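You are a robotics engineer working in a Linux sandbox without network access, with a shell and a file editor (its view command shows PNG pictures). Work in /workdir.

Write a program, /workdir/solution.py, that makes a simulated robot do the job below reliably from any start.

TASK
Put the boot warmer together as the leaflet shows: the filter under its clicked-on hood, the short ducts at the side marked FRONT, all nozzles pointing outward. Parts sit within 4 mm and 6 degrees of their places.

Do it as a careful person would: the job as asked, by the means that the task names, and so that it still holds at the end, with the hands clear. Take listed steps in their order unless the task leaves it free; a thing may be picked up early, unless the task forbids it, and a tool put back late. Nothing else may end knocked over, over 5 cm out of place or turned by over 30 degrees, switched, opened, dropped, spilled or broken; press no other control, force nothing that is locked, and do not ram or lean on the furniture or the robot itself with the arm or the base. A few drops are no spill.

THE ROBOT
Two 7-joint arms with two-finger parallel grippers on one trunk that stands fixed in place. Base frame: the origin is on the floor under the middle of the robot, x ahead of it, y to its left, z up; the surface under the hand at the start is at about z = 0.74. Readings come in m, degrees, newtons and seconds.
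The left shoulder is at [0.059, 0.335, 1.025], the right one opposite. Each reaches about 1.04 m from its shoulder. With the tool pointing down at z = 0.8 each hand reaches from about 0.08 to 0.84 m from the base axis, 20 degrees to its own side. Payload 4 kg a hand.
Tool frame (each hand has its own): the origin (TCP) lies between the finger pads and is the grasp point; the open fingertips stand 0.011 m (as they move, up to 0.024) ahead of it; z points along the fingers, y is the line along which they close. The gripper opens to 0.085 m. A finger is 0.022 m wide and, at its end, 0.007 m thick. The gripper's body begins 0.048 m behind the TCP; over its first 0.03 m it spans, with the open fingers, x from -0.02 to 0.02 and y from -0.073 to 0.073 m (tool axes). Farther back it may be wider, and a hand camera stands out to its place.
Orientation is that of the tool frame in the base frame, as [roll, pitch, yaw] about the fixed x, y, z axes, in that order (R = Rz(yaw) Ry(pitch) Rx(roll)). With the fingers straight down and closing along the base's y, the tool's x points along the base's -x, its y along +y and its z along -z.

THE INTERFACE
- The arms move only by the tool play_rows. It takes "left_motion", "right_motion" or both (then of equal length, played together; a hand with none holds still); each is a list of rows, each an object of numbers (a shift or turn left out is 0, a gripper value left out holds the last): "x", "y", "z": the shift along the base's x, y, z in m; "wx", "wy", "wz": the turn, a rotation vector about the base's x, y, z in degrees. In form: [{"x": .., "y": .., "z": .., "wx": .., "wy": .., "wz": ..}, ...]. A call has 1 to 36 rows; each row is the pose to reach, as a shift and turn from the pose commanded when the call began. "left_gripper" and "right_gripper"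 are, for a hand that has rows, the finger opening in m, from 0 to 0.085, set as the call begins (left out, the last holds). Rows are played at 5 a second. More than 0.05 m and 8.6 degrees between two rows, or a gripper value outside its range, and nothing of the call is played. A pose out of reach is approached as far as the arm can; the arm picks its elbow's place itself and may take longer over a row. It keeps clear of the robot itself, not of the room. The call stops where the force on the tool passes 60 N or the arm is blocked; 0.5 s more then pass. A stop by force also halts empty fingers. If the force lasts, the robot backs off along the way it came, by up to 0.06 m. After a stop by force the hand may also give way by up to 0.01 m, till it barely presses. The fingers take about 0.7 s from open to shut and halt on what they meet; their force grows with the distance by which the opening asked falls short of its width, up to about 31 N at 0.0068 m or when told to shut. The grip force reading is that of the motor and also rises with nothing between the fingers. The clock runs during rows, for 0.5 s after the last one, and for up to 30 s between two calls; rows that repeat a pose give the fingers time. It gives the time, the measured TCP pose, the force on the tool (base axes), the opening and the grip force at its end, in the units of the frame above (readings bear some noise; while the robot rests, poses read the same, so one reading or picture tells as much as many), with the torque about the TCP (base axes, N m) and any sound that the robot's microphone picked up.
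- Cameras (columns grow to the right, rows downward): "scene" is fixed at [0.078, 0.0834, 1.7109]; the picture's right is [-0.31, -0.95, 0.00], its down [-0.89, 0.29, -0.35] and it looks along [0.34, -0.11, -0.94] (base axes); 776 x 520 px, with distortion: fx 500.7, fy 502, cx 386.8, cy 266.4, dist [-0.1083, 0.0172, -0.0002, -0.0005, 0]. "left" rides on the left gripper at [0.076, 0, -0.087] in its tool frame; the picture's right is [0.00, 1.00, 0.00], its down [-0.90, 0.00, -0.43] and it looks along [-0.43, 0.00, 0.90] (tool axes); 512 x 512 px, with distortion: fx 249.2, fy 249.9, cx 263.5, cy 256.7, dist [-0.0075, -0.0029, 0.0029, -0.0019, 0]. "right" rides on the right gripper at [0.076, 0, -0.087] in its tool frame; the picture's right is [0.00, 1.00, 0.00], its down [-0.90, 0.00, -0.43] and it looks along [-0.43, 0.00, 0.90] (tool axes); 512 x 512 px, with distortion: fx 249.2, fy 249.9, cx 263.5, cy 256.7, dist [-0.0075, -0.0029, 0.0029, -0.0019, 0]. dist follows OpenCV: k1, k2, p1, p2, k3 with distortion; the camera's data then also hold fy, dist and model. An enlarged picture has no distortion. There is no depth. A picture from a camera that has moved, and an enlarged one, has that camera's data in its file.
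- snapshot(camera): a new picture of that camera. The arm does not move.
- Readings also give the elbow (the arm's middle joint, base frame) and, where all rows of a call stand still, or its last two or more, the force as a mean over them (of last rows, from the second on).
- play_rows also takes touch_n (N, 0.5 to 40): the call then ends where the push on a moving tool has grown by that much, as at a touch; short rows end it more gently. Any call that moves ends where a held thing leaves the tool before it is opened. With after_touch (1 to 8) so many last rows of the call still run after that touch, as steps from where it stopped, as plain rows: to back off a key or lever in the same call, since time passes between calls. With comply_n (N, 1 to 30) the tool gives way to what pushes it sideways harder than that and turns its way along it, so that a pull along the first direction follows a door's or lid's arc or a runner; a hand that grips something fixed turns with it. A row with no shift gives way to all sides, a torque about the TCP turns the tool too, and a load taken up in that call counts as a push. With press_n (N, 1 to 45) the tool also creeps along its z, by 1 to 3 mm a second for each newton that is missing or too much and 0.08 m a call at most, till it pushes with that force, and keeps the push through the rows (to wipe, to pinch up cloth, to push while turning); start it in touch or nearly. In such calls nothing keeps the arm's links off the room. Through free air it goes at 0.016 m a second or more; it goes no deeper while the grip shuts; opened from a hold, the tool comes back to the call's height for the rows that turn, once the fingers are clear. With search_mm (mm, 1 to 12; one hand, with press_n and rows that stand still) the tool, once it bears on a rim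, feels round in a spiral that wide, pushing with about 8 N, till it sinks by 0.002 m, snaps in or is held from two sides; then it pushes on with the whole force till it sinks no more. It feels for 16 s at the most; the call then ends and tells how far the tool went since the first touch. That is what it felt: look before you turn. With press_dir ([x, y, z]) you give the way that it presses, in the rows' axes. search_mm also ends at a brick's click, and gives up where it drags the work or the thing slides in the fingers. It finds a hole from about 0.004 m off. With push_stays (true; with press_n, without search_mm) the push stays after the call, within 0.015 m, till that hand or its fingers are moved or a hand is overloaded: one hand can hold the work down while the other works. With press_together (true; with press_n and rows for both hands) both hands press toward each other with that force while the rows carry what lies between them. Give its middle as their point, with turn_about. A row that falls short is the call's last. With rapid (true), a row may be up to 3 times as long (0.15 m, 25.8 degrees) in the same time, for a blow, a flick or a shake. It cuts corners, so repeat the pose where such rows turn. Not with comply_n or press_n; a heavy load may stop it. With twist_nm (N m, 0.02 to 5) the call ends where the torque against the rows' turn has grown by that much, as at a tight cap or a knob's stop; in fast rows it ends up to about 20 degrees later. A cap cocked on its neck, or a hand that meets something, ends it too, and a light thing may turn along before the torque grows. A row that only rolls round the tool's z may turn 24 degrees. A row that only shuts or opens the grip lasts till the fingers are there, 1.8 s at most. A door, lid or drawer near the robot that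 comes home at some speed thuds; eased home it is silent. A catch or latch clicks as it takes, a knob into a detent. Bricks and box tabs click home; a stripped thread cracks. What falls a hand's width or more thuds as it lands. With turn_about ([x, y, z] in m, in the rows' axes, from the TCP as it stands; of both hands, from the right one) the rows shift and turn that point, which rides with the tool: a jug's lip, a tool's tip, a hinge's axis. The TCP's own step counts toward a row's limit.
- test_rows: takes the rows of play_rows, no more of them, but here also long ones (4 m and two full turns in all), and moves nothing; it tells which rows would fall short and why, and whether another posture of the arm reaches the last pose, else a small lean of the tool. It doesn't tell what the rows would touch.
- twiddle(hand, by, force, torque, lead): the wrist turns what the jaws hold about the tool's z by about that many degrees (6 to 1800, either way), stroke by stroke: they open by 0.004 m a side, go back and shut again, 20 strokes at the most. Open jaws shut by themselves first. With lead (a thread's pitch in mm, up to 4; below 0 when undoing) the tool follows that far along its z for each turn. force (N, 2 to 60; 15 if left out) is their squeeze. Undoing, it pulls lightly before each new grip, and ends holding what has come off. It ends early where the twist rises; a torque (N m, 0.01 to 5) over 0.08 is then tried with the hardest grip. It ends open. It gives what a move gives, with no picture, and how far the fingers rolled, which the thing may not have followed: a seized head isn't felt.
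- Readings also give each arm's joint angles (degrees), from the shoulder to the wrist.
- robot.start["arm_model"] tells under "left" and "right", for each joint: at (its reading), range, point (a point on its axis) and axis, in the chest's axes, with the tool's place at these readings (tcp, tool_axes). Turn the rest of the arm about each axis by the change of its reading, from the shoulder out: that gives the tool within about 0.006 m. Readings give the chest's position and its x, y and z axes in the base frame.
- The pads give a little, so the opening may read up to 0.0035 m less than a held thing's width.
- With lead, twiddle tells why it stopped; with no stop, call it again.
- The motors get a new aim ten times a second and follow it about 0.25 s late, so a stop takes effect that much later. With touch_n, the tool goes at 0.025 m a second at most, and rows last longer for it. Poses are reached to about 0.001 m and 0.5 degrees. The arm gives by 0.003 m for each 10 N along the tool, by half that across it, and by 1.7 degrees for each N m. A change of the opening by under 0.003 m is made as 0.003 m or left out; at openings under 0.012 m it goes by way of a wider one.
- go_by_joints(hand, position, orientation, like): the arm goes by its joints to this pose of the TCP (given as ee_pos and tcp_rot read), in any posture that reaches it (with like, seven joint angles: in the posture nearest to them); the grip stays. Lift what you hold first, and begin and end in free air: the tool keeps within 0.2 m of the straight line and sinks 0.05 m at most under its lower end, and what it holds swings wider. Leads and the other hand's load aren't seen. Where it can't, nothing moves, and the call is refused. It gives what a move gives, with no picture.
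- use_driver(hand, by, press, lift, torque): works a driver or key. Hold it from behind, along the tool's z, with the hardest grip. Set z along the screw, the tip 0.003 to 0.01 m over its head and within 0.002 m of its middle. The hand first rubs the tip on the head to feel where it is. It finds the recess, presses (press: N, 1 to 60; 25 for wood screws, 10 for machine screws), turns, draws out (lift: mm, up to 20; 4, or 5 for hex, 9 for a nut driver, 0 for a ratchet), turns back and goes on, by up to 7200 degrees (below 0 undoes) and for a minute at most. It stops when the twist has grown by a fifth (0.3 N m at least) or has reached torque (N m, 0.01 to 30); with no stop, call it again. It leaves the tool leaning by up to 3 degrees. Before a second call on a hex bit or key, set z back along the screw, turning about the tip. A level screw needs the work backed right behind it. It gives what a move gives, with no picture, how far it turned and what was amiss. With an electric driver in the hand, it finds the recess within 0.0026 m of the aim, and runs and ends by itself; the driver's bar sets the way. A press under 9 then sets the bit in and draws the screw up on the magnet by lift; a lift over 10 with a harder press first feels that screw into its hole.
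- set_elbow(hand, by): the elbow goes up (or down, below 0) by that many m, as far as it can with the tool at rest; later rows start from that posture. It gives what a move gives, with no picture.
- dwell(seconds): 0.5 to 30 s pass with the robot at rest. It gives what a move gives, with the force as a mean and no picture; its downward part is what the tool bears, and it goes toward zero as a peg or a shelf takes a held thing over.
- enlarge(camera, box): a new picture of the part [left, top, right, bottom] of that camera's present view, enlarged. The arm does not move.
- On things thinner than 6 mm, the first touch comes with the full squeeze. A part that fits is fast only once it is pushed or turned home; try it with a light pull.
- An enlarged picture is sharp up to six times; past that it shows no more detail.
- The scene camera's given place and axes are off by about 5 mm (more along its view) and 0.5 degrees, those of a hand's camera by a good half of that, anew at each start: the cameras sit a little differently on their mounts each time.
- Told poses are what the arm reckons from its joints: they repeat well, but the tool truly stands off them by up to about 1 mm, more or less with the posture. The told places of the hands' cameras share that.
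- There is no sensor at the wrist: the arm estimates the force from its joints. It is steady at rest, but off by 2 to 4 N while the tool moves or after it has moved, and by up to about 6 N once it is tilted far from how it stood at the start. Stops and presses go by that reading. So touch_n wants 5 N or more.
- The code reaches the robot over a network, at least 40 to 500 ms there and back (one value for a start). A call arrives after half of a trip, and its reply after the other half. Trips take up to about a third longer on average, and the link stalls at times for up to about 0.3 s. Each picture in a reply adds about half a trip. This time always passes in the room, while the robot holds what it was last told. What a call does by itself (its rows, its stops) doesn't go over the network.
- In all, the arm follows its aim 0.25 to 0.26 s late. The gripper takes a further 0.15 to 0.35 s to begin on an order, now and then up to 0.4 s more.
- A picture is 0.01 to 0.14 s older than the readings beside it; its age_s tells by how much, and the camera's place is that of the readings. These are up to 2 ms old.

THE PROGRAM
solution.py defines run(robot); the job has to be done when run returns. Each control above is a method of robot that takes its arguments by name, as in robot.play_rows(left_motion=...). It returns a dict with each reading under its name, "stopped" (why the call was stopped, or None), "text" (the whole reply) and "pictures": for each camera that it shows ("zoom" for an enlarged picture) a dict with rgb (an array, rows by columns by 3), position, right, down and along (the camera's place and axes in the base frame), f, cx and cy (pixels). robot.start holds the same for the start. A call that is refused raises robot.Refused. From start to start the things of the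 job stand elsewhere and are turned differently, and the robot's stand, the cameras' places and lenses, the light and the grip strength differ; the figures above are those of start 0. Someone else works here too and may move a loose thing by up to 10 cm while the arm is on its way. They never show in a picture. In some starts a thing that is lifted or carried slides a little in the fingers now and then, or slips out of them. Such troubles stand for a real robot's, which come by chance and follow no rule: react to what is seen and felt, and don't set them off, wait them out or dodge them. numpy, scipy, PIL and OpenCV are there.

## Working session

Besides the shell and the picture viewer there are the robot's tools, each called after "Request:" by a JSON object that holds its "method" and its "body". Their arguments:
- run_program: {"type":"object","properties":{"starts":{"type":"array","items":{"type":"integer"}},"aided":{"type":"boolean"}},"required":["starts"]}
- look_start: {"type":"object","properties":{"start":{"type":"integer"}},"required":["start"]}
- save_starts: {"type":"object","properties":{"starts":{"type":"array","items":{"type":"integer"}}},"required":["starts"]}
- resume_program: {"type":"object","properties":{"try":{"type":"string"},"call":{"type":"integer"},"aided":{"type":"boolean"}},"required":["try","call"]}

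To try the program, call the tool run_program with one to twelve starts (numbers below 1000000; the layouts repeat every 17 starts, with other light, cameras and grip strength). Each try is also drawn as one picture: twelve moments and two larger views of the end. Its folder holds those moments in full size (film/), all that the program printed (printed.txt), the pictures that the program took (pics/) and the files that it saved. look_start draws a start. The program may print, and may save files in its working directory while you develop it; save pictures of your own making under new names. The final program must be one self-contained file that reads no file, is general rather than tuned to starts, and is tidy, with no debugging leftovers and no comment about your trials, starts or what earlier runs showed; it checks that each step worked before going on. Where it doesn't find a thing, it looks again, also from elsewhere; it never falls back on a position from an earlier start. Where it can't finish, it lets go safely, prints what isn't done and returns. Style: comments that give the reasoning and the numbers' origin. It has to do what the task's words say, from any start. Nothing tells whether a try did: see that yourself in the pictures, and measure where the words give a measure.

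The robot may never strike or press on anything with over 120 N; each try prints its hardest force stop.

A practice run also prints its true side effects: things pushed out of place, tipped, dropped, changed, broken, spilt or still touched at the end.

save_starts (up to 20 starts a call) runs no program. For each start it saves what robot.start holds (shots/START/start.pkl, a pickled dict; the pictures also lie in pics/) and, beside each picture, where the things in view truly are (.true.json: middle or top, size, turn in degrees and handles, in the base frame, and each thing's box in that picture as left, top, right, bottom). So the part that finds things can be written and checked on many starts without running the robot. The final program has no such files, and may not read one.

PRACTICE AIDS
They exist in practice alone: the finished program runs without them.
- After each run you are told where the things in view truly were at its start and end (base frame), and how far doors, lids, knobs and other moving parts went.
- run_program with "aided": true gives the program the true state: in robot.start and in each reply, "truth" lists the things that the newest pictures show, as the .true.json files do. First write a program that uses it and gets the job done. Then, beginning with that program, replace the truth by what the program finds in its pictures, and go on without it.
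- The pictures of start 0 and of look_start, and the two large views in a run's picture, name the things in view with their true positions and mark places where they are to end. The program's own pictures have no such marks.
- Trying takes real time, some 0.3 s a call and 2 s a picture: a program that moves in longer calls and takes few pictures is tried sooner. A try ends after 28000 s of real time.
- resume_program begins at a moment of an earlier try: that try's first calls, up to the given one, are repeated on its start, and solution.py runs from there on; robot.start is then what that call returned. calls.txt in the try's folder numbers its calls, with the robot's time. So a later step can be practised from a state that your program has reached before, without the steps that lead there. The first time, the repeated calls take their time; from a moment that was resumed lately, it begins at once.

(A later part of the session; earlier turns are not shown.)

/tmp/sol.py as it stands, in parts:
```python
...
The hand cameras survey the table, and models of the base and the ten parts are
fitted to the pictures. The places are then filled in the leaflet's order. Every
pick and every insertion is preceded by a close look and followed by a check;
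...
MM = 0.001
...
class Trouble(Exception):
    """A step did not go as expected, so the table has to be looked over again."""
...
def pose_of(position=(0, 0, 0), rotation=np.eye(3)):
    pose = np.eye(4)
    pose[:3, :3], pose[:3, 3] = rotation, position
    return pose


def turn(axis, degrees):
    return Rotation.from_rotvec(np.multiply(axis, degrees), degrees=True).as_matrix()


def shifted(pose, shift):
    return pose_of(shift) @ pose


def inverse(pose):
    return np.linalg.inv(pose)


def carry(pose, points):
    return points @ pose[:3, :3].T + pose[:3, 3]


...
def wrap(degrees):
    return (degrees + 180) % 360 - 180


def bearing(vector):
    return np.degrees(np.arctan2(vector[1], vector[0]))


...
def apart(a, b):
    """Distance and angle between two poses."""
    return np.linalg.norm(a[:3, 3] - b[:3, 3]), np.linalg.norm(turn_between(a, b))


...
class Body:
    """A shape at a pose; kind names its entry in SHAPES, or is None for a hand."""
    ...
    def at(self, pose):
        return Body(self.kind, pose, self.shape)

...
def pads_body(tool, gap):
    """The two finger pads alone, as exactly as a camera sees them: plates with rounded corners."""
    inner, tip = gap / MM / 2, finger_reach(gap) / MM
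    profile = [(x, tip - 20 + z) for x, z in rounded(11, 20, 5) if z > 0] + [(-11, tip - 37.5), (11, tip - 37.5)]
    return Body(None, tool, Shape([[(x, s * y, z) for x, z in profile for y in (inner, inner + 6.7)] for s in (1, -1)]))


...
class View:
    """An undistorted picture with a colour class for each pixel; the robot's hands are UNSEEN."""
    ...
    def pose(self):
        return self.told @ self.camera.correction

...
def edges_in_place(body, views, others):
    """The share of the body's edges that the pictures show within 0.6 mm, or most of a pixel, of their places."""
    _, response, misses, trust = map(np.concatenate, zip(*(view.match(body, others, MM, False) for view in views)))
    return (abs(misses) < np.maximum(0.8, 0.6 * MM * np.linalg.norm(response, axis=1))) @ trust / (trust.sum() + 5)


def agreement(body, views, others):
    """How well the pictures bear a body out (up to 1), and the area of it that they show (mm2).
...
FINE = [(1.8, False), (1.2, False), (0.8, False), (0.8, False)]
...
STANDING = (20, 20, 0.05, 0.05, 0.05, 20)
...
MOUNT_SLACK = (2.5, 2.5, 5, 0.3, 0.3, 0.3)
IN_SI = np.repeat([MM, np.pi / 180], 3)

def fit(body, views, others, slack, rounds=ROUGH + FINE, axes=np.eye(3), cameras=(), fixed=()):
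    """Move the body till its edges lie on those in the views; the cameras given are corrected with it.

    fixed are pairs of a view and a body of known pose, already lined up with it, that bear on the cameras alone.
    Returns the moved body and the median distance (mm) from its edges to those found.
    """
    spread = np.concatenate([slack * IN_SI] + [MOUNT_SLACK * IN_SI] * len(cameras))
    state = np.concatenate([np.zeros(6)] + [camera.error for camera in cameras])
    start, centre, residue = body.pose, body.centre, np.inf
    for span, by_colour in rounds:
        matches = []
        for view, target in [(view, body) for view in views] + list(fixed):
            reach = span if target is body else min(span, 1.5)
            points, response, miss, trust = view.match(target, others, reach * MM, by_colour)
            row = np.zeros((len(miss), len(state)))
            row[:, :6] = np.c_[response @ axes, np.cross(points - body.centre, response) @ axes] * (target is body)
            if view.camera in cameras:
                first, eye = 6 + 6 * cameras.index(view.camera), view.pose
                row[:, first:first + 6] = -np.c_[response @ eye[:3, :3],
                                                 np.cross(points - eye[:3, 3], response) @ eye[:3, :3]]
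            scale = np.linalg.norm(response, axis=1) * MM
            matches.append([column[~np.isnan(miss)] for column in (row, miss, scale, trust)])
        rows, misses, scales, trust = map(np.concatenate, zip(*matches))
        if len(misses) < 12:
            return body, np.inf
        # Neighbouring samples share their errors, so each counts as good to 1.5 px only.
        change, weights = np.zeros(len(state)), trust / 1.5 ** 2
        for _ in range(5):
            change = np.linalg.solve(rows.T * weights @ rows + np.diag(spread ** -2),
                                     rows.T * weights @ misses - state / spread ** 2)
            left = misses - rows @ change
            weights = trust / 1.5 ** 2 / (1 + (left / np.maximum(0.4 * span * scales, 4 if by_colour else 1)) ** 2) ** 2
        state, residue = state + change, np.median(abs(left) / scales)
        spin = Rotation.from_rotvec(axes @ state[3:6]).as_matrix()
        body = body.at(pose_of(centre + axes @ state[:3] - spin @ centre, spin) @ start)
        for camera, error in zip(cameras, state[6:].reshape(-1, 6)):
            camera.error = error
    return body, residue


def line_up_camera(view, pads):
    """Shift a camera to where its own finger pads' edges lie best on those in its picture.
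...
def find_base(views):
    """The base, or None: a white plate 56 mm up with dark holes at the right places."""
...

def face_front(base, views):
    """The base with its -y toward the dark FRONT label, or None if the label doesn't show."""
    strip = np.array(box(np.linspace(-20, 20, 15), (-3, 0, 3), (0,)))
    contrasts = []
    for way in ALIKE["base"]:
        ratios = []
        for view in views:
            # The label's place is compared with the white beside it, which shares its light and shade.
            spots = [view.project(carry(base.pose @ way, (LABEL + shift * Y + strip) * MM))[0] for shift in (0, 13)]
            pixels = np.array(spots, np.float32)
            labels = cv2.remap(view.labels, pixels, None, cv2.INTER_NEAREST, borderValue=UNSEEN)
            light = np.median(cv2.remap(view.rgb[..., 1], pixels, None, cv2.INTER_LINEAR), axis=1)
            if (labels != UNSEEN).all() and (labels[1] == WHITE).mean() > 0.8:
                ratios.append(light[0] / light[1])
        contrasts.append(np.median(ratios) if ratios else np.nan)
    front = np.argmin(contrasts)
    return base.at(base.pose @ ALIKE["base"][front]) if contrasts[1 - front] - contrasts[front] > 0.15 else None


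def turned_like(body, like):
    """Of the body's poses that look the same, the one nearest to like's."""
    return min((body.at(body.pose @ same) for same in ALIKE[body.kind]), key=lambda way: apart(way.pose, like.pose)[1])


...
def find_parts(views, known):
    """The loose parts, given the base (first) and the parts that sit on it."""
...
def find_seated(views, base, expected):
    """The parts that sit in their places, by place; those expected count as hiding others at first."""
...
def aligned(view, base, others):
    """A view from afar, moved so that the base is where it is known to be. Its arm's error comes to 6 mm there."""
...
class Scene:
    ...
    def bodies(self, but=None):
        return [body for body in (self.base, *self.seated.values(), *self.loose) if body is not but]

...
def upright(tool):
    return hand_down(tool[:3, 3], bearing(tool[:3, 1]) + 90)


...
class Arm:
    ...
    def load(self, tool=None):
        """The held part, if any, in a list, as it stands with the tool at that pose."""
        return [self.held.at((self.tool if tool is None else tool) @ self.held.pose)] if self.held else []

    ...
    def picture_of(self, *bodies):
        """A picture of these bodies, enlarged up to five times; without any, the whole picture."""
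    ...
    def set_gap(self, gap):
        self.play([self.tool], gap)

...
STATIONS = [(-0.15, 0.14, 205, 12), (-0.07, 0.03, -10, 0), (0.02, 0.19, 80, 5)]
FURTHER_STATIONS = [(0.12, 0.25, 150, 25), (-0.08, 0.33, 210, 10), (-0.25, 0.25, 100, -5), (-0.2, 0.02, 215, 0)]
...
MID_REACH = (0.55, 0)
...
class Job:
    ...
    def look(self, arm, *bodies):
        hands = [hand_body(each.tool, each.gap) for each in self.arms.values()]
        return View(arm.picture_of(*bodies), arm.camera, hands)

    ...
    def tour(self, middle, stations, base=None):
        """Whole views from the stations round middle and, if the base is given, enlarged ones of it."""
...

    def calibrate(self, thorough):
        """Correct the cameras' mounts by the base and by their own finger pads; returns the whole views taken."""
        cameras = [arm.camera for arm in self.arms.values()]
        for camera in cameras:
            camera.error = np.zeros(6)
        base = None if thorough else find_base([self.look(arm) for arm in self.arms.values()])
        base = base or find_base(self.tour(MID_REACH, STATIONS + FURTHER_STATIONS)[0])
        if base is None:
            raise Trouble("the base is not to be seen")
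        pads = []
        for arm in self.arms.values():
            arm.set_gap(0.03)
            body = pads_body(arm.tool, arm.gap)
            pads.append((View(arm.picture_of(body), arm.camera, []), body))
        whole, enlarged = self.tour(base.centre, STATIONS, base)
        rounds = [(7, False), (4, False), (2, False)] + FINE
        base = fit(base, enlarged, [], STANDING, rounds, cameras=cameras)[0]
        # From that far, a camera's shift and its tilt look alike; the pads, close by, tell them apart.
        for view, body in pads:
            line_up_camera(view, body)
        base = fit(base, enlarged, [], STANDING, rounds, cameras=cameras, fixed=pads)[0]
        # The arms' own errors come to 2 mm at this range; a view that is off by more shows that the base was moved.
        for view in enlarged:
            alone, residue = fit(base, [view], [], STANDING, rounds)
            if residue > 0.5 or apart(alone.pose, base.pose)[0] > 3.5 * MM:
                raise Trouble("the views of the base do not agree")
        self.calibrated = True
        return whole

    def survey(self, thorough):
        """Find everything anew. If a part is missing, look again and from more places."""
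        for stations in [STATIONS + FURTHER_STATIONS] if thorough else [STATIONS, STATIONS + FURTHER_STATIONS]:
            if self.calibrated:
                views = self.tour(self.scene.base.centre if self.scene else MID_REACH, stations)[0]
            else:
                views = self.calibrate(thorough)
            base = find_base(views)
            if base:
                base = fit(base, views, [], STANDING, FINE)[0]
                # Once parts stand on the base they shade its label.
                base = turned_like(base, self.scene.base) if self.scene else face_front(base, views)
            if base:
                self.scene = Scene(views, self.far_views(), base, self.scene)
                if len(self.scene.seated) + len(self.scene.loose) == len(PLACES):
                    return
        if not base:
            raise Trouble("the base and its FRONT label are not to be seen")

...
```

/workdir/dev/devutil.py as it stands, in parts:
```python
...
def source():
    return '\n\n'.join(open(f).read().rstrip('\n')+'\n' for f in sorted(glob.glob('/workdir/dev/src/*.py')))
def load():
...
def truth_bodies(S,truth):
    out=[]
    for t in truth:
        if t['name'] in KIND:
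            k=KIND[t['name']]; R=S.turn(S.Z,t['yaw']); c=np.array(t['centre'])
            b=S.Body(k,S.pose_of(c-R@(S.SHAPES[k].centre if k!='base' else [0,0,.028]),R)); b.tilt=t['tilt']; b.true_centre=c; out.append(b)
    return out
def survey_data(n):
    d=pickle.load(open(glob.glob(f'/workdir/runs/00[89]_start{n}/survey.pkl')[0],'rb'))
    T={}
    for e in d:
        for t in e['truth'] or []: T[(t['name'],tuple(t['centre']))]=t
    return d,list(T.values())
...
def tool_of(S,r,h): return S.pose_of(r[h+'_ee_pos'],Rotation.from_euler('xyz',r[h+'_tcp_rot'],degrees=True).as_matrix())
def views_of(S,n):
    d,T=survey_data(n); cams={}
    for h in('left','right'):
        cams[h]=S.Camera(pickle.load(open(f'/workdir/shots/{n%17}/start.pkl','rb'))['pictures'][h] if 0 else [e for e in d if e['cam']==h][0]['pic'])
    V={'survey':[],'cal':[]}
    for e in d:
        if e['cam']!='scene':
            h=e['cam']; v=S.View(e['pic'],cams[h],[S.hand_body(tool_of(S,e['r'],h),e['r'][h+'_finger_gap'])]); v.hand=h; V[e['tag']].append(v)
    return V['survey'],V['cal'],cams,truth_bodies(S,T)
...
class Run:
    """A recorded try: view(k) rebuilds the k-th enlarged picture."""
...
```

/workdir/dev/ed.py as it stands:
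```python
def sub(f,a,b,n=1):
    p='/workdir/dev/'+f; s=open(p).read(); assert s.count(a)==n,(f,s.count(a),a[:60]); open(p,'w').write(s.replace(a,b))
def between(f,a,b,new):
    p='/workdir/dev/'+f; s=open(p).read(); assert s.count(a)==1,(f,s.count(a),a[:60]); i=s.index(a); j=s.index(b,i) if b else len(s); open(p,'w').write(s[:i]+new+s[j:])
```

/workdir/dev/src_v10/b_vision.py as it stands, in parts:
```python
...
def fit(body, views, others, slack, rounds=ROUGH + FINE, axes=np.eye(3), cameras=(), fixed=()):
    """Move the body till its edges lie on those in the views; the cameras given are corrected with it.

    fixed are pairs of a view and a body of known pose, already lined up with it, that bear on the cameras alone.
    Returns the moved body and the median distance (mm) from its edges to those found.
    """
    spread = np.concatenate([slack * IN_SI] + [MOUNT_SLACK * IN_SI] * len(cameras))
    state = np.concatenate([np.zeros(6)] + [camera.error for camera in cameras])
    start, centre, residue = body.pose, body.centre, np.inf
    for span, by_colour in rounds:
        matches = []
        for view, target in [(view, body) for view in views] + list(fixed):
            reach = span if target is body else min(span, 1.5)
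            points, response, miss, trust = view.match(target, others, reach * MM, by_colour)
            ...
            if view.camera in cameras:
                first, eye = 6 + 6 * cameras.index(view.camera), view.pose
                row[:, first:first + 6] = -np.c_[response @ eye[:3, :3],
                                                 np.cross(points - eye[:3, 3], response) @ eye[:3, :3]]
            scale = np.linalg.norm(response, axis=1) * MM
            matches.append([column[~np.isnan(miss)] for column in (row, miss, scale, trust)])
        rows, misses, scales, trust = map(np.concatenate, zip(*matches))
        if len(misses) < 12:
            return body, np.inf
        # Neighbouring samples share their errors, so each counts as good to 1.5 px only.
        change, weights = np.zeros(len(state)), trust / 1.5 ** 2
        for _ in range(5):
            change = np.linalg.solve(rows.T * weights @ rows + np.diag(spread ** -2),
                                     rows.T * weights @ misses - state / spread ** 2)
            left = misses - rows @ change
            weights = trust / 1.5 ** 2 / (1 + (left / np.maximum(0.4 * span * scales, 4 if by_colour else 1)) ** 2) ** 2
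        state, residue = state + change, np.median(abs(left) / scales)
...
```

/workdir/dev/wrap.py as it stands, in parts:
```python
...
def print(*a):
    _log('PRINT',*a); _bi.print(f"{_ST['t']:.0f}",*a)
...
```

```bash
cd /workdir/dev && nproc && sed -n '79,82p' wrap.py | cut -c1-400 && cat > t63.py <<'E'
# joint against per-arm calibration: accuracy at the close looks of recorded tries
from devutil import *
S=load()
from sol import *
rounds = [(7, False), (4, False), (2, False)] + FINE
def cal(base,E,pads,cams):
    for c in cams: c.error=np.zeros(6)
    base=fit(base,E,[],STANDING,rounds,cameras=cams)[0]
    for v,b in pads: line_up_camera(v,b)
    return fit(base,E,[],STANDING,rounds,cameras=cams,fixed=pads)[0]
def one(name):
  try:
    R=Run(S,name); k=min(k for k,i in R.info.items() if i['bodies'])
    if k!=21: return None
    cams={}
    def view(j):
        v=R.view(j); v.camera=cams.setdefault(v.side,v.camera); return v
    first=[view(3),view(4)]
    for c in cams.values(): c.error=np.zeros(6)
    b0=find_base(first)
    pads=[]
    for j,side in ((5,'left'),(6,'right')):
        n=[i for i,r in enumerate(R.rec) if r is R.pics[j-1]][0]; r=R.rec[n-1][2]
        p=dict(R.pics[j-1][2]['pictures']['zoom']); p['rgb']=cv2.imread(R.files[j-1])[...,::-1].copy()
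        pads.append((View(p,cams[side],[]),pads_body(tool_of(S,r,side),r[side+'_finger_gap'])))
    E=[view(j) for j in range(8,19,2)]
    errs=[]; 
    b=cal(b0,E,pads,list(cams.values())); errs.append({s:c.error.copy() for s,c in cams.items()})
    ej=[edges_in_place(b,[v],[]) for v in E]
    B=[cal(b0,[v for v in E if v.camera is c],[p for p in pads if p[0].camera is c],[c]) for c in cams.values()]; errs.append({s:c.error.copy() for s,c in cams.items()})
    own=lambda v:B[list(cams.values()).index(v.camera)]
    es=[edges_in_place(own(v),[v],[]) for v in E]
    off=[apart(fit(own(v),[v],[],STANDING,rounds)[0].pose,own(v).pose)[0]*1e3 for v in E]
    out={'name':name,'dis':[*((B[0].centre-B[1].centre)[:2]*1e3),wrap(bearing(B[0].pose[:3,0])-bearing(B[1].pose[:3,0]))],'ej':min(ej),'es':min(es),'off':max(off),'errs':errs,'rel':[]}
    for j,i in sorted(R.info.items()):
        if i['held'] and j-1 in R.info and R.info[j-1]['held'] and R.pics[j-2][1]['box']==[0,0,512,512] and R.info[j-1]['side']==i['side']:
            w,v=view(j-1),view(j); T=truth_bodies(S,w.truth)
            tb=[t for t in T if t.kind=='base']; th=[t for t in T if t.kind==v.held.kind and np.linalg.norm(t.centre-v.held.centre)<.006 and (t.tilt<3 or t.tilt>177)]
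            if not tb or not th or np.linalg.norm((v.held.centre-tb[0].centre)[:2])>.1: continue
            h0=v.held.at(shifted(v.held.pose,th[0].centre-v.held.centre)); row=[]
            for e in errs:
                for s,c in cams.items(): c.error=e[s]
                bb=fit(v.bodies[0],[w,v],v.bodies[1:]+[h0],STANDING,[(3,False),(2.5,False)]+FINE)[0]
                hh=fit(h0,[v],v.bodies,(1.5,1.5,.05,.5,.5,.5),[(2.5,False)]+FINE,upright(v.tool)[:3,:3])[0]
                # error of the part's place in the base's frame
                est=carry(inverse(turned_like(bb,tb[0]).pose),hh.centre); tru=carry(inverse(tb[0].pose),th[0].centre)
                row.append([*(((hh.centre-bb.centre)-(th[0].centre-tb[0].centre))@upright(v.tool)[:3,:2]*1e3),*((hh.centre-th[0].centre)@upright(v.tool)[:3,:2]*1e3)])
            out['rel'].append(row)
    return out
  except Exception as e:
    print(name,repr(e)); return None
from multiprocessing import Pool
np.set_printoptions(suppress=True,precision=2,linewidth=160)
N=[os.path.basename(d) for g in sys.argv[1:] for d in sorted(glob.glob('/workdir/runs/'+g))]
R=[r for r in Pool(2).map(one,N,1) if r]; pickle.dump(R,open('/tmp/t63.pkl','wb'))
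D=np.array([r['dis'] for r in R]); print(len(R),'disagreement mean',D.mean(0),'sd',D.std(0),'largest',np.sort(np.hypot(D[:,0],D[:,1]))[-8:])
print('min edges joint',np.sort([r['ej'] for r in R])[:8],'per arm',np.sort([r['es'] for r in R])[:8],'off per arm',np.sort([r['off'] for r in R])[-6:])
A=np.array([x for r in R for x in r['rel']]); print(len(A))
for m,n in enumerate(('joint','per arm')): print(n,'mean',A[:,m].mean(0),'rms',np.sqrt((A[:,m]**2).mean(0)),'95%',np.percentile(abs(A[:,m]),95,axis=0))
E
time PYTHONPATH=.:$PYTHONPATH OMP_NUM_THREADS=1 OPENBLAS_NUM_THREADS=1 python3 t63.py '018_*' '019_*' '020_*' '025_*' '032_*' '033_*' '036_*'
```

```text
2
def _look(r,c,arm,*b):
    j=_ST.get('job'); sc=j and j.scene
    _ST.setdefault('views',{})[_ST['pic']]=dict(side=arm.side,tool=arm.tool,gap=arm.gap,hands=[(a.tool,a.gap) for a in j.arms.values()],error=arm.camera.error.copy(),table=arm.camera.table,held=arm.held and (arm.held.kind,arm.held.pose),loads=[(x.kind,x.pose) for a in j.arms.values() for x in a.load()],bodies=sc and [(x.kind,x.pose) for x in sc.bodies()],seated=sc and list(sc.seated),call=len(_REC
_hook(Arm,'picture_of',_look)
54 disagreement mean [ 0.07  0.06 -0.17] sd [0.92 0.68 0.22] largest [1.69 1.74 1.88 1.91 2.2  2.32 2.52 2.86]
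min edges joint [0.11 0.24 0.31 0.34 0.35 0.36 0.41 0.41] per arm [0.43 0.47 0.5  0.53 0.54 0.54 0.6  0.61] off per arm [0.55 0.57 0.72 0.8  0.81 1.65]
556
joint mean [-0.03  0.08 -0.29 -0.04] rms [0.64 0.45 0.76 0.46] 95% [1.18 0.84 1.57 0.94]
per arm mean [ 0.    0.07 -0.29 -0.03] rms [0.64 0.48 0.75 0.47] 95% [1.24 0.87 1.59 0.94]
real	1m57.825s
user	3m39.985s
sys	0m7.094s
```

```bash
cd /workdir/dev && cat > t64.py <<'E'
# survey scores with joint, per-arm, and per-arm + aligned views
from devutil import *
import json
S=load()
from sol import *
C={r['name']:r for r in pickle.load(open('/tmp/t63.pkl','rb'))}
def survey(mk,cams,errs,expected,like=None,truth=None):
    out=[]
    for e,al in ((errs[0],0),(errs[1],0),(errs[1],1)):
        V=mk()
        for s,c in cams.items(): c.error=e[s]
        b=fit(find_base(V),V,[],STANDING,FINE)[0]
        mv=0
        if al:
            t=[v.told for v in V]; V=[aligned(v,b,[]) for v in V]; mv=max(np.linalg.norm(carry(v.told@inverse(x),b.centre)-b.centre) for v,x in zip(V,t))*1e3
        b=turned_like(b,like) if expected else face_front(b,V)
        if expected:
            P=list(find_seated(V,b,range(10)).values()); sc=[agreement(p,V,[b]+[q for q in P if q is not p and q.kind!='filter'])[0] for p in P if p.kind!='filter']
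        else:
            P=find_parts(V,[b]); sc=[agreement(p,V,[b]+[q for q in P if q is not p])[0] for p in P]
        err=max(min(np.linalg.norm(p.centre-t.centre) for t in truth if t.kind==p.kind) for p in P)*1e3 if truth else 0
        out.append([len(P),min(sc),np.mean(sc),err,mv])
    return out
def one(name):
    R=Run(S,name); cams={}
    def view(j):
        v=R.view(j); v.camera=cams.setdefault(v.side,v.camera); return v
    last=max(R.info)
    T=lambda js:[b for j in js for b in truth_bodies(S,R.pics[j-1][2].get('truth') or [])]
    a=survey(lambda:[view(j) for j in range(7,19,2)],cams,C[name]['errs'],False,None,T(range(7,19,2)))
    b=survey(lambda:[view(j) for j in range(last-7,last-1)],cams,C[name]['errs'],True,Body(*R.info[last]['bodies'][0]),T(range(last-7,last-1)))
    return a,b
np.set_printoptions(suppress=True,precision=2,linewidth=160)
if sys.argv[1]=='pi':
    sys.argv[1]='037_start314159'; exec(open('t61.py').read().split('ims=[]')[0])
    rounds=[(7,False),(4,False),(2,False)]+FINE
    b0=find_base([view(2,0),view(3,1)]); pads=[(v,pads_body(v.tool,.03)) for v in (view(4,0,hands=False),view(5,1,hands=False))]; E=[view(7+2*k,int(k<3)) for k in range(6)]
    def cal(base,E,pads,cams):
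        for c in cams: c.error=np.zeros(6)
        base=fit(base,E,[],STANDING,rounds,cameras=cams)[0]
        for v,b in pads: line_up_camera(v,b)
        return fit(base,E,[],STANDING,rounds,cameras=cams,fixed=pads)[0]
    cal(b0,E,pads,cams); errs=[{s:c.error.copy() for s,c in enumerate(cams)}]
    for s,c in enumerate(cams):
        own=[v for v in E if v.camera is c]; b=cal(b0,own,pads[s:s+1],[c]); print(s,b.centre*1e3,c.error/IN_SI,[round(edges_in_place(b,[v],[]),2) for v in own],[round(apart(fit(b,[v],[],STANDING,rounds)[0].pose,b.pose)[0]*1e3,2) for v in own])
    errs.append({s:c.error.copy() for s,c in enumerate(cams)})
    print(np.array(survey(lambda:[view(6+2*k,int(k<3)) for k in range(6)],dict(enumerate(cams)),errs,False)))
else:
    from multiprocessing import Pool
    N=sorted(C,key=lambda n:-np.hypot(*C[n]['dis'][:2])); N=N[:12]+N[12::4]
    A=np.array(Pool(2).map(one,N,1))
    for s,n in enumerate(('first','last')):
        print(n,'(count, min score, mean score, worst error, view moved)'); print('mean\n',A[:,s].mean(0),'\nmin\n',A[:,s].min(0),'\nmax\n',A[:,s].max(0))
E
export OMP_NUM_THREADS=1 OPENBLAS_NUM_THREADS=1; PYTHONPATH=.:$PYTHONPATH python3 t64.py pi; time PYTHONPATH=.:$PYTHONPATH python3 t64.py all
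```

```text
0 [558.63 124.84 770.  ] [-0.47  3.48 -0.36  0.17  0.69 -0.78] [np.float64(0.56), np.float64(0.6), np.float64(0.44)] [np.float64(0.16), np.float64(0.28), np.float64(0.16)]
1 [557.31 121.52 769.99] [ 3.74  3.56  3.2  -0.03  0.35 -0.22] [np.float64(0.66), np.float64(0.85), np.float64(0.76)] [np.float64(0.34), np.float64(0.14), np.float64(0.22)]
[[10.    0.63  0.67  0.    0.  ]
 [10.    0.6   0.7   0.    0.  ]
 [10.    0.68  0.76  0.    3.86]]
Still running in the background as job /tmp/bash_jobs.1000/999940ad5fb6 (pid 9089).
```

```bash
cat /tmp/bash_jobs.1000/999940ad5fb6/stdout | tail -28; tail -5 /tmp/bash_jobs.1000/999940ad5fb6/stderr
```

```text
 [10.    0.6   0.7   0.    0.  ]
 [10.    0.68  0.76  0.    3.86]]
first (count, min score, mean score, worst error, view moved)
mean
 [[10.    0.72  0.79  2.23  0.  ]
 [10.    0.69  0.77  2.04  0.  ]
 [10.    0.74  0.81  1.91  1.62]] 
min
 [[10.    0.65  0.72  0.71  0.  ]
 [10.    0.62  0.72  0.98  0.  ]
 [10.    0.68  0.78  0.92  0.92]] 
max
 [[10.    0.79  0.84  3.55  0.  ]
 [10.    0.76  0.81  3.92  0.  ]
 [10.    0.8   0.85  2.81  3.08]]
last (count, min score, mean score, worst error, view moved)
mean
 [[10.    0.71  0.8   1.74  0.  ]
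 [10.    0.69  0.77  1.8   0.  ]
 [ 9.83  0.64  0.74  1.99  5.02]] 
min
 [[10.    0.66  0.75  1.23  0.  ]
 [10.    0.61  0.71  1.13  0.  ]
 [ 8.    0.53  0.66  1.39  1.53]] 
max
 [[10.    0.77  0.84  2.74  0.  ]
 [10.    0.77  0.83  3.02  0.  ]
 [10.    0.78  0.83  3.46  7.99]]

real	16m37.241s
user	29m48.425s
sys	0m6.291s
```

```bash
cd /workdir/dev && cat > /tmp/e2.py <<'E'
from ed import *
sub('src/c_scene.py','''def face_front(base, views):''','''def reconcile(views, base):
    """Move each arm's views so that they agree on the base's place; the two arms' errors can differ by 4 mm."""
    for camera in {view.camera for view in views}:
        own = [view for view in views if view.camera is camera]
        seen = fit(base, own, [], STANDING, [(4, False), (2.5, False)] + FINE)[0]
        for view in own:
            view.told = base.pose @ inverse(seen.pose) @ view.told


def face_front(base, views):''')
between('src/f_job.py','''    def calibrate(self, thorough):''','''    def survey(self, thorough):''','''    def calibrate(self, thorough):
        """Correct the cameras' mounts by the base and by their own finger pads; returns the whole views taken."""
        for arm in self.arms.values():
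            arm.camera.error = np.zeros(6)
        base = None if thorough else find_base([self.look(arm) for arm in self.arms.values()])
        base = base or find_base(self.tour(MID_REACH, STATIONS + FURTHER_STATIONS)[0])
        if base is None:
            raise Trouble("the base is not to be seen")
        close_ups = []
        for arm in self.arms.values():
            arm.set_gap(0.03)
            pads = pads_body(arm.tool, arm.gap)
            close_ups.append((View(arm.picture_of(pads), arm.camera, []), pads))
        whole, enlarged = self.tour(base.centre, STATIONS, base)
        for close_up, pads in close_ups:
            correct_mount(close_up, pads, [view for view in enlarged if view.camera is close_up.camera], base)
        self.calibrated = True
        return whole

''')
sub('src/f_job.py','''                base = fit(base, views, [], STANDING, FINE)[0]
''','''                base = fit(base, views, [], STANDING, FINE)[0]
                reconcile(views, base)
''')
open('src/b_vision.py','a').write('''

def correct_mount(close_up, pads, views, base):
    """Find a camera's error from its close-up of its own pads and its views of the roughly known base."""
    cameras, rounds = [close_up.camera], [(7, False), (4, False), (2, False)] + FINE
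    base = fit(base, views, [], STANDING, rounds, cameras=cameras)[0]
    # From that far, a camera's shift and its tilt look alike; the pads, close by, tell them apart.
    line_up_camera(close_up, pads)
    base = fit(base, views, [], STANDING, rounds, cameras=cameras, fixed=[(close_up, pads)])[0]
    # One arm's views agree to 2 mm at this range; a view that is off by more shows that the base was moved.
    for view in views:
        alone, residue = fit(base, [view], [], STANDING, rounds)
        if residue > 0.5 or apart(alone.pose, base.pose)[0] > 3.5 * MM:
            raise Trouble("the views of the base do not agree")
''')
E
PYTHONPATH=.:$PYTHONPATH python3 /tmp/e2.py && tail -22 src/b_vision.py | head -9 && cat > t65.py <<'E'
# survey scores with joint, per-arm, and per-arm + reconciled views (fits start from the recorded bodies)
from devutil import *
S=load()
from sol import *
C={r['name']:r for r in pickle.load(open('/tmp/t63.pkl','rb'))}
def survey(mk,cams,errs,bodies,seated,truth):
    out=[]
    for e,al in ((errs[0],0),(errs[1],1)):
        V=mk()
        for s,c in cams.items(): c.error=e[s]
        b=turned_like(fit(find_base(V),V,[],STANDING,FINE)[0],bodies[0])
        mv=0
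        if al:
            t=[v.told for v in V]; reconcile(V,b); mv=max(np.linalg.norm(carry(v.told@inverse(x),b.centre)-b.centre) for v,x in zip(V,t))*1e3
        if seated:
            P=list(find_seated(V,b,range(10)).values()); sc=[agreement(p,V,[b]+[q for q in P if q is not p and q.kind!='filter'])[0] for p in P if p.kind!='filter']
        else:
            P=[fit(p,V,[q for q in bodies if q is not p],STANDING,[(5,False),(3,False)]+FINE[:2])[0] for p in bodies[1:]]; sc=[agreement(p,V,[b]+[q for q in P if q is not p])[0] for p in P]
        err=max(min(np.linalg.norm(p.centre-t.centre) for t in truth if t.kind==p.kind) for p in P)*1e3
        out.append([len(P),min(sc),np.mean(sc),err,mv])
    return out
def one(name):
    R=Run(S,name); cams={}
    def view(j):
        v=R.view(j); v.camera=cams.setdefault(v.side,v.camera); return v
    last=max(R.info)
    T=lambda js:[b for j in js for b in truth_bodies(S,R.pics[j-1][2].get('truth') or [])]
    a=survey(lambda:[view(j) for j in range(7,19,2)],cams,C[name]['errs'],[Body(*b) for b in R.info[21]['bodies']],False,T(range(7,19,2)))
    b=survey(lambda:[view(j) for j in range(last-7,last-1)],cams,C[name]['errs'],[Body(*b) for b in R.info[last]['bodies']],True,T(range(last-7,last-1)))
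    return a,b
np.set_printoptions(suppress=True,precision=2,linewidth=160)
from multiprocessing import Pool
N=sorted(C,key=lambda n:-np.hypot(*C[n]['dis'][:2])); N=N[:12]+N[12::3]
A=np.array(Pool(2).map(one,N,1))
for s,n in enumerate(('first','last')):
    print(n,len(N),'(count, min score, mean score, worst error, view moved)'); print('mean\n',A[:,s].mean(0),'\nmin\n',A[:,s].min(0),'\nmax\n',A[:,s].max(0))
E
export OMP_NUM_THREADS=1 OPENBLAS_NUM_THREADS=1; time PYTHONPATH=.:$PYTHONPATH python3 t65.py
```

```text
    axes = view.pose[:3, :3]
    slopes = np.stack(np.gradient(cv2.GaussianBlur(np.log(view.rgb + 30), (0, 0), 1.5), axis=(1, 0)), -1)
    shifts = np.mgrid[-8:8.1:0.5, -8:8.1:0.5, -4:5].reshape(3, -1).T * MM
    pixels = view.project(points - (shifts @ axes.T)[:, None])[0].round().astype(int).clip(0, len(slopes) - 1)
    steepness = np.einsum("spck,pk->spc", slopes[pixels[..., 1], pixels[..., 0]], unit(response @ axes[:, :2]))
    # The root keeps one strong edge from outweighing many faint ones.
    scores = np.sqrt(np.linalg.norm(steepness, axis=-1)).mean(1)
    view.camera.error = view.camera.error + [*shifts[scores.argmax()], 0, 0, 0]

first 26 (count, min score, mean score, worst error, view moved)
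mean
 [[9.96 0.72 0.79 2.23 0.  ]
 [9.96 0.73 0.8  1.75 0.78]] 
min
 [[9.   0.65 0.72 1.01 0.  ]
 [9.   0.66 0.77 1.02 0.17]] 
max
 [[10.    0.79  0.83  5.23  0.  ]
 [10.    0.79  0.84  5.16  2.02]]
last 26 (count, min score, mean score, worst error, view moved)
mean
 [[10.    0.72  0.8   1.67  0.  ]
 [10.    0.72  0.81  1.75  0.87]] 
min
 [[10.    0.66  0.75  0.86  0.  ]
 [10.    0.67  0.76  0.97  0.27]] 
max
 [[10.    0.78  0.84  2.74  0.  ]
 [10.    0.78  0.84  3.46  2.41]]
real	2m36.452s
user	5m2.697s
sys	0m3.138s
```

```bash
cd /workdir/dev && cat > /tmp/e3.py <<'E'
from ed import *
f='src/b_vision.py'
sub(f,'axes=np.eye(3), cameras=(), fixed=()):','axes=np.eye(3), camera=None, fixed=()):')
sub(f,'the cameras given are corrected with it.','their camera, if given, is corrected with it.')
sub(f,'that bear on the cameras alone.','that bear on the camera alone.')
sub(f,'''    spread = np.concatenate([slack * IN_SI] + [MOUNT_SLACK * IN_SI] * len(cameras))
    state = np.concatenate([np.zeros(6)] + [camera.error for camera in cameras])
''','''    spread, state = slack * IN_SI, np.zeros(6)
    if camera:
        spread, state = np.r_[spread, MOUNT_SLACK * IN_SI], np.r_[state, camera.error]
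''')
sub(f,'''            if view.camera in cameras:
                first, eye = 6 + 6 * cameras.index(view.camera), view.pose
                row[:, first:first + 6] = -np.c_[response @ eye[:3, :3],
                                                 np.cross(points - eye[:3, 3], response) @ eye[:3, :3]]
''','''            if camera:
                eye = view.pose
                row[:, 6:] = -np.c_[response @ eye[:3, :3], np.cross(points - eye[:3, 3], response) @ eye[:3, :3]]
''')
sub(f,'''        for camera, error in zip(cameras, state[6:].reshape(-1, 6)):
            camera.error = error
''','''        if camera:
            camera.error = state[6:]
''')
sub(f,'cameras, rounds = [close_up.camera], [(7','camera, rounds = close_up.camera, [(7')
sub(f,'cameras=cameras','camera=camera',2)
E
PYTHONPATH=.:$PYTHONPATH python3 /tmp/e3.py && grep -n "cameras" src/*.py; cat > t66.py <<'E'
# correct_mount from poor first guesses: right, refused or silently wrong?
from devutil import *
S=load()
from sol import *
import sol
C={r['name']:r for r in pickle.load(open('/tmp/t63.pkl','rb'))}
def one(name):
    R=Run(S,name); cams={}; rng=np.random.default_rng(len(name)+int(name.split('start')[1]))
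    def view(j):
        v=R.view(j); v.camera=cams.setdefault(v.side,v.camera); return v
    first=[view(3),view(4)]
    for c in cams.values(): c.error=np.zeros(6)
    b0=find_base(first); true=Body(*R.info[21]['bodies'][0]); out=[]
    E=[view(j) for j in range(8,19,2)]
    for j,side in ((5,'left'),(6,'right')):
        n=[i for i,r in enumerate(R.rec) if r is R.pics[j-1]][0]; r=R.rec[n-1][2]
        p=dict(R.pics[j-1][2]['pictures']['zoom']); p['rgb']=cv2.imread(R.files[j-1])[...,::-1].copy()
        cu,pads=View(p,cams[side],[]),pads_body(tool_of(S,r,side),r[side+'_finger_gap'])
        own=[v for v in E if v.side==side]
        for d in (0,6,10,15,30,60):
            g=b0 if d==0 else true.at(shifted(true.pose,d*MM*turn(Z,rng.uniform(0,360))@X)@pose_of(rotation=turn(Z,rng.normal()*1)))
            cams[side].error=np.zeros(6)
            try: correct_mount(cu,pads,own,g); ok=1
            except Trouble: ok=0
            e=abs((cams[side].error-C[name]['errs'][1][side])/IN_SI)
            out.append([d,ok,e[:3].max(),e[3:].max(),apart(turned_like(b0,true).pose,true.pose)[0]*1e3])
    return out
from multiprocessing import Pool
np.set_printoptions(suppress=True,precision=2,linewidth=160)
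A=np.array([x for r in Pool(2).map(one,sorted(C),1) for x in r]); print('first guess off',np.sort(A[::12,4])[-6:])
for d in np.unique(A[:,0]):
    B=A[A[:,0]==d]; bad=(B[:,2]>1.5)|(B[:,3]>.3); print(d,len(B),'right',((B[:,1]==1)&~bad).sum(),'refused',(B[:,1]==0).sum(),'silently wrong',((B[:,1]==1)&bad).sum(),B[(B[:,1]==1)&bad][:5,2:4].round(1).tolist())
E
export OMP_NUM_THREADS=1 OPENBLAS_NUM_THREADS=1; time PYTHONPATH=.:$PYTHONPATH python3 t66.py
```

```text
src/a_shapes.py:3:The hand cameras survey the table, and models of the base and the ten parts are
src/b_vision.py:196:# The data sheet gives the hand cameras' places as off by about 3 mm (more along the view) and 0.3 degrees.
src/f_job.py:77:        """Correct the cameras' mounts by the base and by their own finger pads; returns the whole views taken."""
first guess off [ 5.27  5.43  6.09  6.81  8.15 10.49]
0.0 108 right 108 refused 0 silently wrong 0 []
6.0 108 right 108 refused 0 silently wrong 0 []
10.0 108 right 93 refused 14 silently wrong 1 [[0.7, 0.4]]
15.0 108 right 58 refused 41 silently wrong 9 [[0.5, 0.5], [0.7, 0.5], [2.6, 1.3], [0.4, 0.3], [1.8, 0.8]]
30.0 108 right 42 refused 50 silently wrong 16 [[0.4, 0.4], [16.3, 0.7], [1.0, 0.5], [1.4, 0.7], [0.4, 0.3]]
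60.0 108 right 40 refused 42 silently wrong 26 [[0.7, 0.3], [0.8, 0.3], [1.6, 0.8], [0.3, 0.3], [1.1, 0.5]]
real	2m36.975s
user	4m51.365s
sys	0m16.030s
```

```bash
cd /workdir/dev && cat > t67.py <<'E'
# which measure tells a true calibration from a false lock?
from devutil import *
S=load()
from sol import *
C={r['name']:r for r in pickle.load(open('/tmp/t63.pkl','rb'))}
rounds=[(7, False), (4, False), (2, False)] + FINE
def one(name):
    R=Run(S,name); cams={}; rng=np.random.default_rng(len(name)+int(name.split('start')[1]))
    def view(j):
        v=R.view(j); v.camera=cams.setdefault(v.side,v.camera); return v
    W=[view(j) for j in range(7,19,2)]
    for c in cams.values(): c.error=np.zeros(6)
    b0=find_base(W); true=Body(*R.info[21]['bodies'][0]); out=[]
    E=[view(j) for j in range(8,19,2)]
    for j,side in ((5,'left'),(6,'right')):
        n=[i for i,r in enumerate(R.rec) if r is R.pics[j-1]][0]; r=R.rec[n-1][2]
        p=dict(R.pics[j-1][2]['pictures']['zoom']); p['rgb']=cv2.imread(R.files[j-1])[...,::-1].copy()
        cu,pads=View(p,cams[side],[]),pads_body(tool_of(S,r,side),r[side+'_finger_gap'])
        own=[v for v in E if v.side==side]; c=cams[side]
        for d in (0,12,15,20,40):
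            g=b0 if d==0 else true.at(shifted(true.pose,d*MM*turn(Z,rng.uniform(0,360))@X)@pose_of(rotation=turn(Z,rng.normal()*1)))
            c.error=np.zeros(6)
            b=fit(g,own,[],STANDING,rounds,camera=c)[0]; line_up_camera(cu,pads); b=fit(b,own,[],STANDING,rounds,camera=c,fixed=[(cu,pads)])[0]
            e=abs((c.error-C[name]['errs'][1][side])/IN_SI)
            al=[fit(b,[v],[],STANDING,FINE)[0] for v in own]
            out.append([d,(e[:3].max()>1.5)|(e[3:].max()>.3),np.linalg.norm(b.centre-true.centre)*1e3,min(edges_in_place(b,[v],[]) for v in own),min(edges_in_place(a,[v],[]) for a,v in zip(al,own)),np.linalg.norm(b0.centre-true.centre)*1e3])
    return out
from multiprocessing import Pool
np.set_printoptions(suppress=True,precision=2,linewidth=160)
A=np.array([x for r in Pool(2).map(one,sorted(C),1) for x in r]); print('first guess off',np.sort(A[::10,5])[-6:])
B=A[A[:,0]==0]; print('true guess: wrong',B[:,1].sum(),'lowest',np.sort(B[:,3])[:8],np.sort(B[:,4])[:8])
B=A[(A[:,0]>0)&(A[:,1]==1)]; print('wrong',len(B),'highest',np.sort(B[:,3])[-14:],np.sort(B[:,4])[-14:])
E
export OMP_NUM_THREADS=1 OPENBLAS_NUM_THREADS=1; time PYTHONPATH=.:$PYTHONPATH python3 t67.py; grep -c "fit(" src/*.py; grep -n "residue" src/*.py
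```

```text
first guess off [3.2  3.42 3.52 4.01 4.31 5.29]
true guess: wrong 0.0 lowest [0.41 0.43 0.44 0.49 0.51 0.53 0.55 0.58] [0.59 0.62 0.63 0.63 0.63 0.64 0.64 0.64]
wrong 125 highest [0.29 0.29 0.3  0.3  0.31 0.31 0.32 0.32 0.32 0.34 0.34 0.35 0.35 0.39] [0.31 0.31 0.32 0.32 0.32 0.32 0.33 0.33 0.33 0.34 0.34 0.35 0.37 0.75]
src/a_shapes.py:0
src/b_vision.py:4
src/c_scene.py:15
src/d_arm.py:0
src/e_plan.py:0
src/f_job.py:7
src/b_vision.py:210:    start, centre, residue = body.pose, body.centre, np.inf
src/b_vision.py:233:        state, residue = state + change, np.median(abs(left) / scales)
src/b_vision.py:238:    return body, residue
src/b_vision.py:266:        alone, residue = fit(base, [view], [], STANDING, rounds)
src/b_vision.py:267:        if residue > 0.5 or apart(alone.pose, base.pose)[0] > 3.5 * MM:
real	2m20.255s
user	4m21.373s
sys	0m13.173s
```

```bash
cd /workdir/dev && cat > /tmp/e4.py <<'E'
from ed import *
import re,glob
f='src/b_vision.py'
between(f,'def correct_mount(',None,'''def correct_mount(close_up, pads, views, base):
    """Find a camera's error from a close-up of its pads and its views of the base; returns whether they all agree."""
    camera, rounds = close_up.camera, [(7, False), (4, False), (2, False)] + FINE
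    base = fit(base, views, [], STANDING, rounds, camera=camera)[0]
    # From that far, a camera's shift and its tilt look alike; the pads, close by, tell them apart.
    line_up_camera(close_up, pads)
    base = fit(base, views, [], STANDING, rounds, camera=camera, fixed=[(close_up, pads)])[0]
    # A view then has 0.6 and more of the base's edges in place, but under 0.4 if the base was moved in between.
    return all(edges_in_place(fit(base, [view], [], STANDING, FINE)[0], [view], []) > 0.45 for view in views)
''')
sub(f,'''    Returns the moved body and the median distance (mm) from its edges to those found.
''','')
sub(f,'start, centre, residue = body.pose, body.centre, np.inf','start, centre = body.pose, body.centre')
sub(f,'            return body, np.inf','            break')
sub(f,'state, residue = state + change, np.median(abs(left) / scales)','state = state + change')
sub(f,'    return body, residue','    return body')
sub(f,'"""Move the body till its edges lie','"""The body, moved till its edges lie')
sub('src/f_job.py','''        for close_up, pads in close_ups:
            correct_mount(close_up, pads, [view for view in enlarged if view.camera is close_up.camera], base)
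''','''        base = find_base(whole) or base
        for close_up, pads in close_ups:
            views = [view for view in enlarged if view.camera is close_up.camera]
            # Views that disagree time after time show the arm's own error, and then have to do.
            if not correct_mount(close_up, pads, views, base) and not thorough:
                raise Trouble("the views of the base do not agree")
''')
# fit now returns the body alone
n=0
for p in glob.glob('/workdir/dev/src/*.py'):
    s=open(p).read(); i=0
    while m:=re.compile(r'(?<![\w])(?<!def )fit\(').search(s,i):
        j,d=m.end(),1
        while d: d+={'(':1,')':-1}.get(s[j],0); j+=1
        assert s[j:j+3]=='[0]',s[m.start():j+5]
        s=s[:j]+s[j+3:]; i=m.end(); n+=1
    open(p,'w').write(s)
print(n)
E
PYTHONPATH=.:$PYTHONPATH python3 /tmp/e4.py && python3 build.py final && python3 /tmp/lint.py && diff <(cat src_v10/*.py) <(cat src/*.py) | grep '^>' | cut -c1-150; sed -i 's/FINE)\[0\]/FINE)/g; s/FINE\[:2\])\[0\]/FINE[:2])/g' t65.py; sed '/^ims=\[\]/,$d' t61.py > t68.py; cat >> t68.py <<'E'
np.set_printoptions(suppress=True,precision=2,linewidth=160)
for o,first in ((2,1),(18,0)):
    for c in cams: c.error=np.zeros(6)
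    W,E=([view(o+a+2*k,first if k<3 else 1-first) for k in range(6)] for a in (4,5)); b=find_base(W)
    for s in (0,1):
        v=view(o+2+s,s,hands=False); print(correct_mount(v,pads_body(v.tool,.03),[e for e in E if e.camera is v.camera],b),v.camera.error/IN_SI)
    b=fit(find_base(W),W,[],STANDING,FINE); reconcile(W,b); b=face_front(b,W); P=find_parts(W,[b])
    print(b.centre*1e3,len(P),np.array([agreement(p,W,[b]+[q for q in P if q is not p])[0] for p in P]))
E
PYTHONPATH=.:$PYTHONPATH python3 t68.py 037_start314159; python3 build.py
```

```text
16
1856 lines
unused def run
[]
[]
> def fit(body, views, others, slack, rounds=ROUGH + FINE, axes=np.eye(3), camera=None, fixed=()):
>     """The body, moved till its edges lie on those in the views; their camera, if given, is corrected with it.
>     fixed are pairs of a view and a body of known pose, already lined up with it, that bear on the camera alone.
>     spread, state = slack * IN_SI, np.zeros(6)
>     if camera:
>         spread, state = np.r_[spread, MOUNT_SLACK * IN_SI], np.r_[state, camera.error]
>     start, centre = body.pose, body.centre
>             if camera:
>                 eye = view.pose
>                 row[:, 6:] = -np.c_[response @ eye[:3, :3], np.cross(points - eye[:3, 3], response) @ eye[:3, :3]]
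>             break
>         state = state + change
>         if camera:
>             camera.error = state[6:]
>     return body
> 
> 
> def correct_mount(close_up, pads, views, base):
>     """Find a camera's error from a close-up of its pads and its views of the base; returns whether they all agree."""
>     camera, rounds = close_up.camera, [(7, False), (4, False), (2, False)] + FINE
>     base = fit(base, views, [], STANDING, rounds, camera=camera)
>     # From that far, a camera's shift and its tilt look alike; the pads, close by, tell them apart.
>     line_up_camera(close_up, pads)
>     base = fit(base, views, [], STANDING, rounds, camera=camera, fixed=[(close_up, pads)])
>     # A view then has 0.6 and more of the base's edges in place, but under 0.4 if the base was moved in between.
>     return all(edges_in_place(fit(base, [view], [], STANDING, FINE), [view], []) > 0.45 for view in views)
>                [(8, False), (5, False), (3, False), (2, False)])
> 
> 
> def reconcile(views, base):
>     """Move each arm's views so that they agree on the base's place; the two arms' errors can differ by 4 mm."""
>     for camera in {view.camera for view in views}:
>         own = [view for view in views if view.camera is camera]
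>         seen = fit(base, own, [], STANDING, [(4, False), (2.5, False)] + FINE)
>         for view in own:
>             view.told = base.pose @ inverse(seen.pose) @ view.told
>             body = fit(guess, views, known, FREE if aslant else slack_of(guess), rounds + FINE[:2])
>     body = fit(goal, views, others, (2, 2, 2, 2, 2, 3), [(3, False)] + FINE)
>         return fit(goal, views, others, (1, 1, 0.05, 0.05, 0.05, 1.5), FINE)
>     fits = [fit(body, views, others, slack_of(body), rounds + FINE)
>                    [(2.5, False)] + FINE)
>                        (1.5, 1.5, 3, 1, 1 + abs(tip) / 4, 1), [(3, False)] + FINE, axes)
>                 body = fit(guess, [own], others, slack, [(3.5, False)] * bool(tip) + [(2.5, False)] + FINE, axes)
>     fits = [fit(guess, [view], others, (3, 3, 3, 0.3, 0.3, 0.5), [(3, False)] + FINE) for guess in guesses]
>         ways.append(fit(way, [view], others, slack_of(way), [(3, True), (2.5, False)] + FINE))
>         for arm in self.arms.values():
>             arm.camera.error = np.zeros(6)
>         close_ups = []
>             pads = pads_body(arm.tool, arm.gap)
>             close_ups.append((View(arm.picture_of(pads), arm.camera, []), pads))
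>         base = find_base(whole) or base
>         for close_up, pads in close_ups:
>             views = [view for view in enlarged if view.camera is close_up.camera]
>             # Views that disagree time after time show the arm's own error, and then have to do.
>             if not correct_mount(close_up, pads, views, base) and not thorough:
>                 base = fit(base, views, [], STANDING, FINE)
>                 reconcile(views, base)
>             scene.seated[under] = fit(seat(scene.base, under), views, others, (1, 1, 0.05, 0.05, 0.05, 1), FINE)
True [-0.33  3.94 -0.37  0.22  0.66 -0.75]
True [ 3.73  3.51  3.25 -0.03  0.35 -0.21]
[557.8  121.66 769.94] 10 [0.77 0.78 0.83 0.79 0.8  0.7  0.68 0.72 0.73 0.78]
True [-0.11  3.28 -0.13  0.07  0.63 -0.56]
True [ 3.66  4.08  3.43  0.02  0.37 -0.25]
[557.71 121.87 769.91] 10 [0.8  0.78 0.82 0.77 0.78 0.72 0.7  0.7  0.73 0.79]
2004 lines
```

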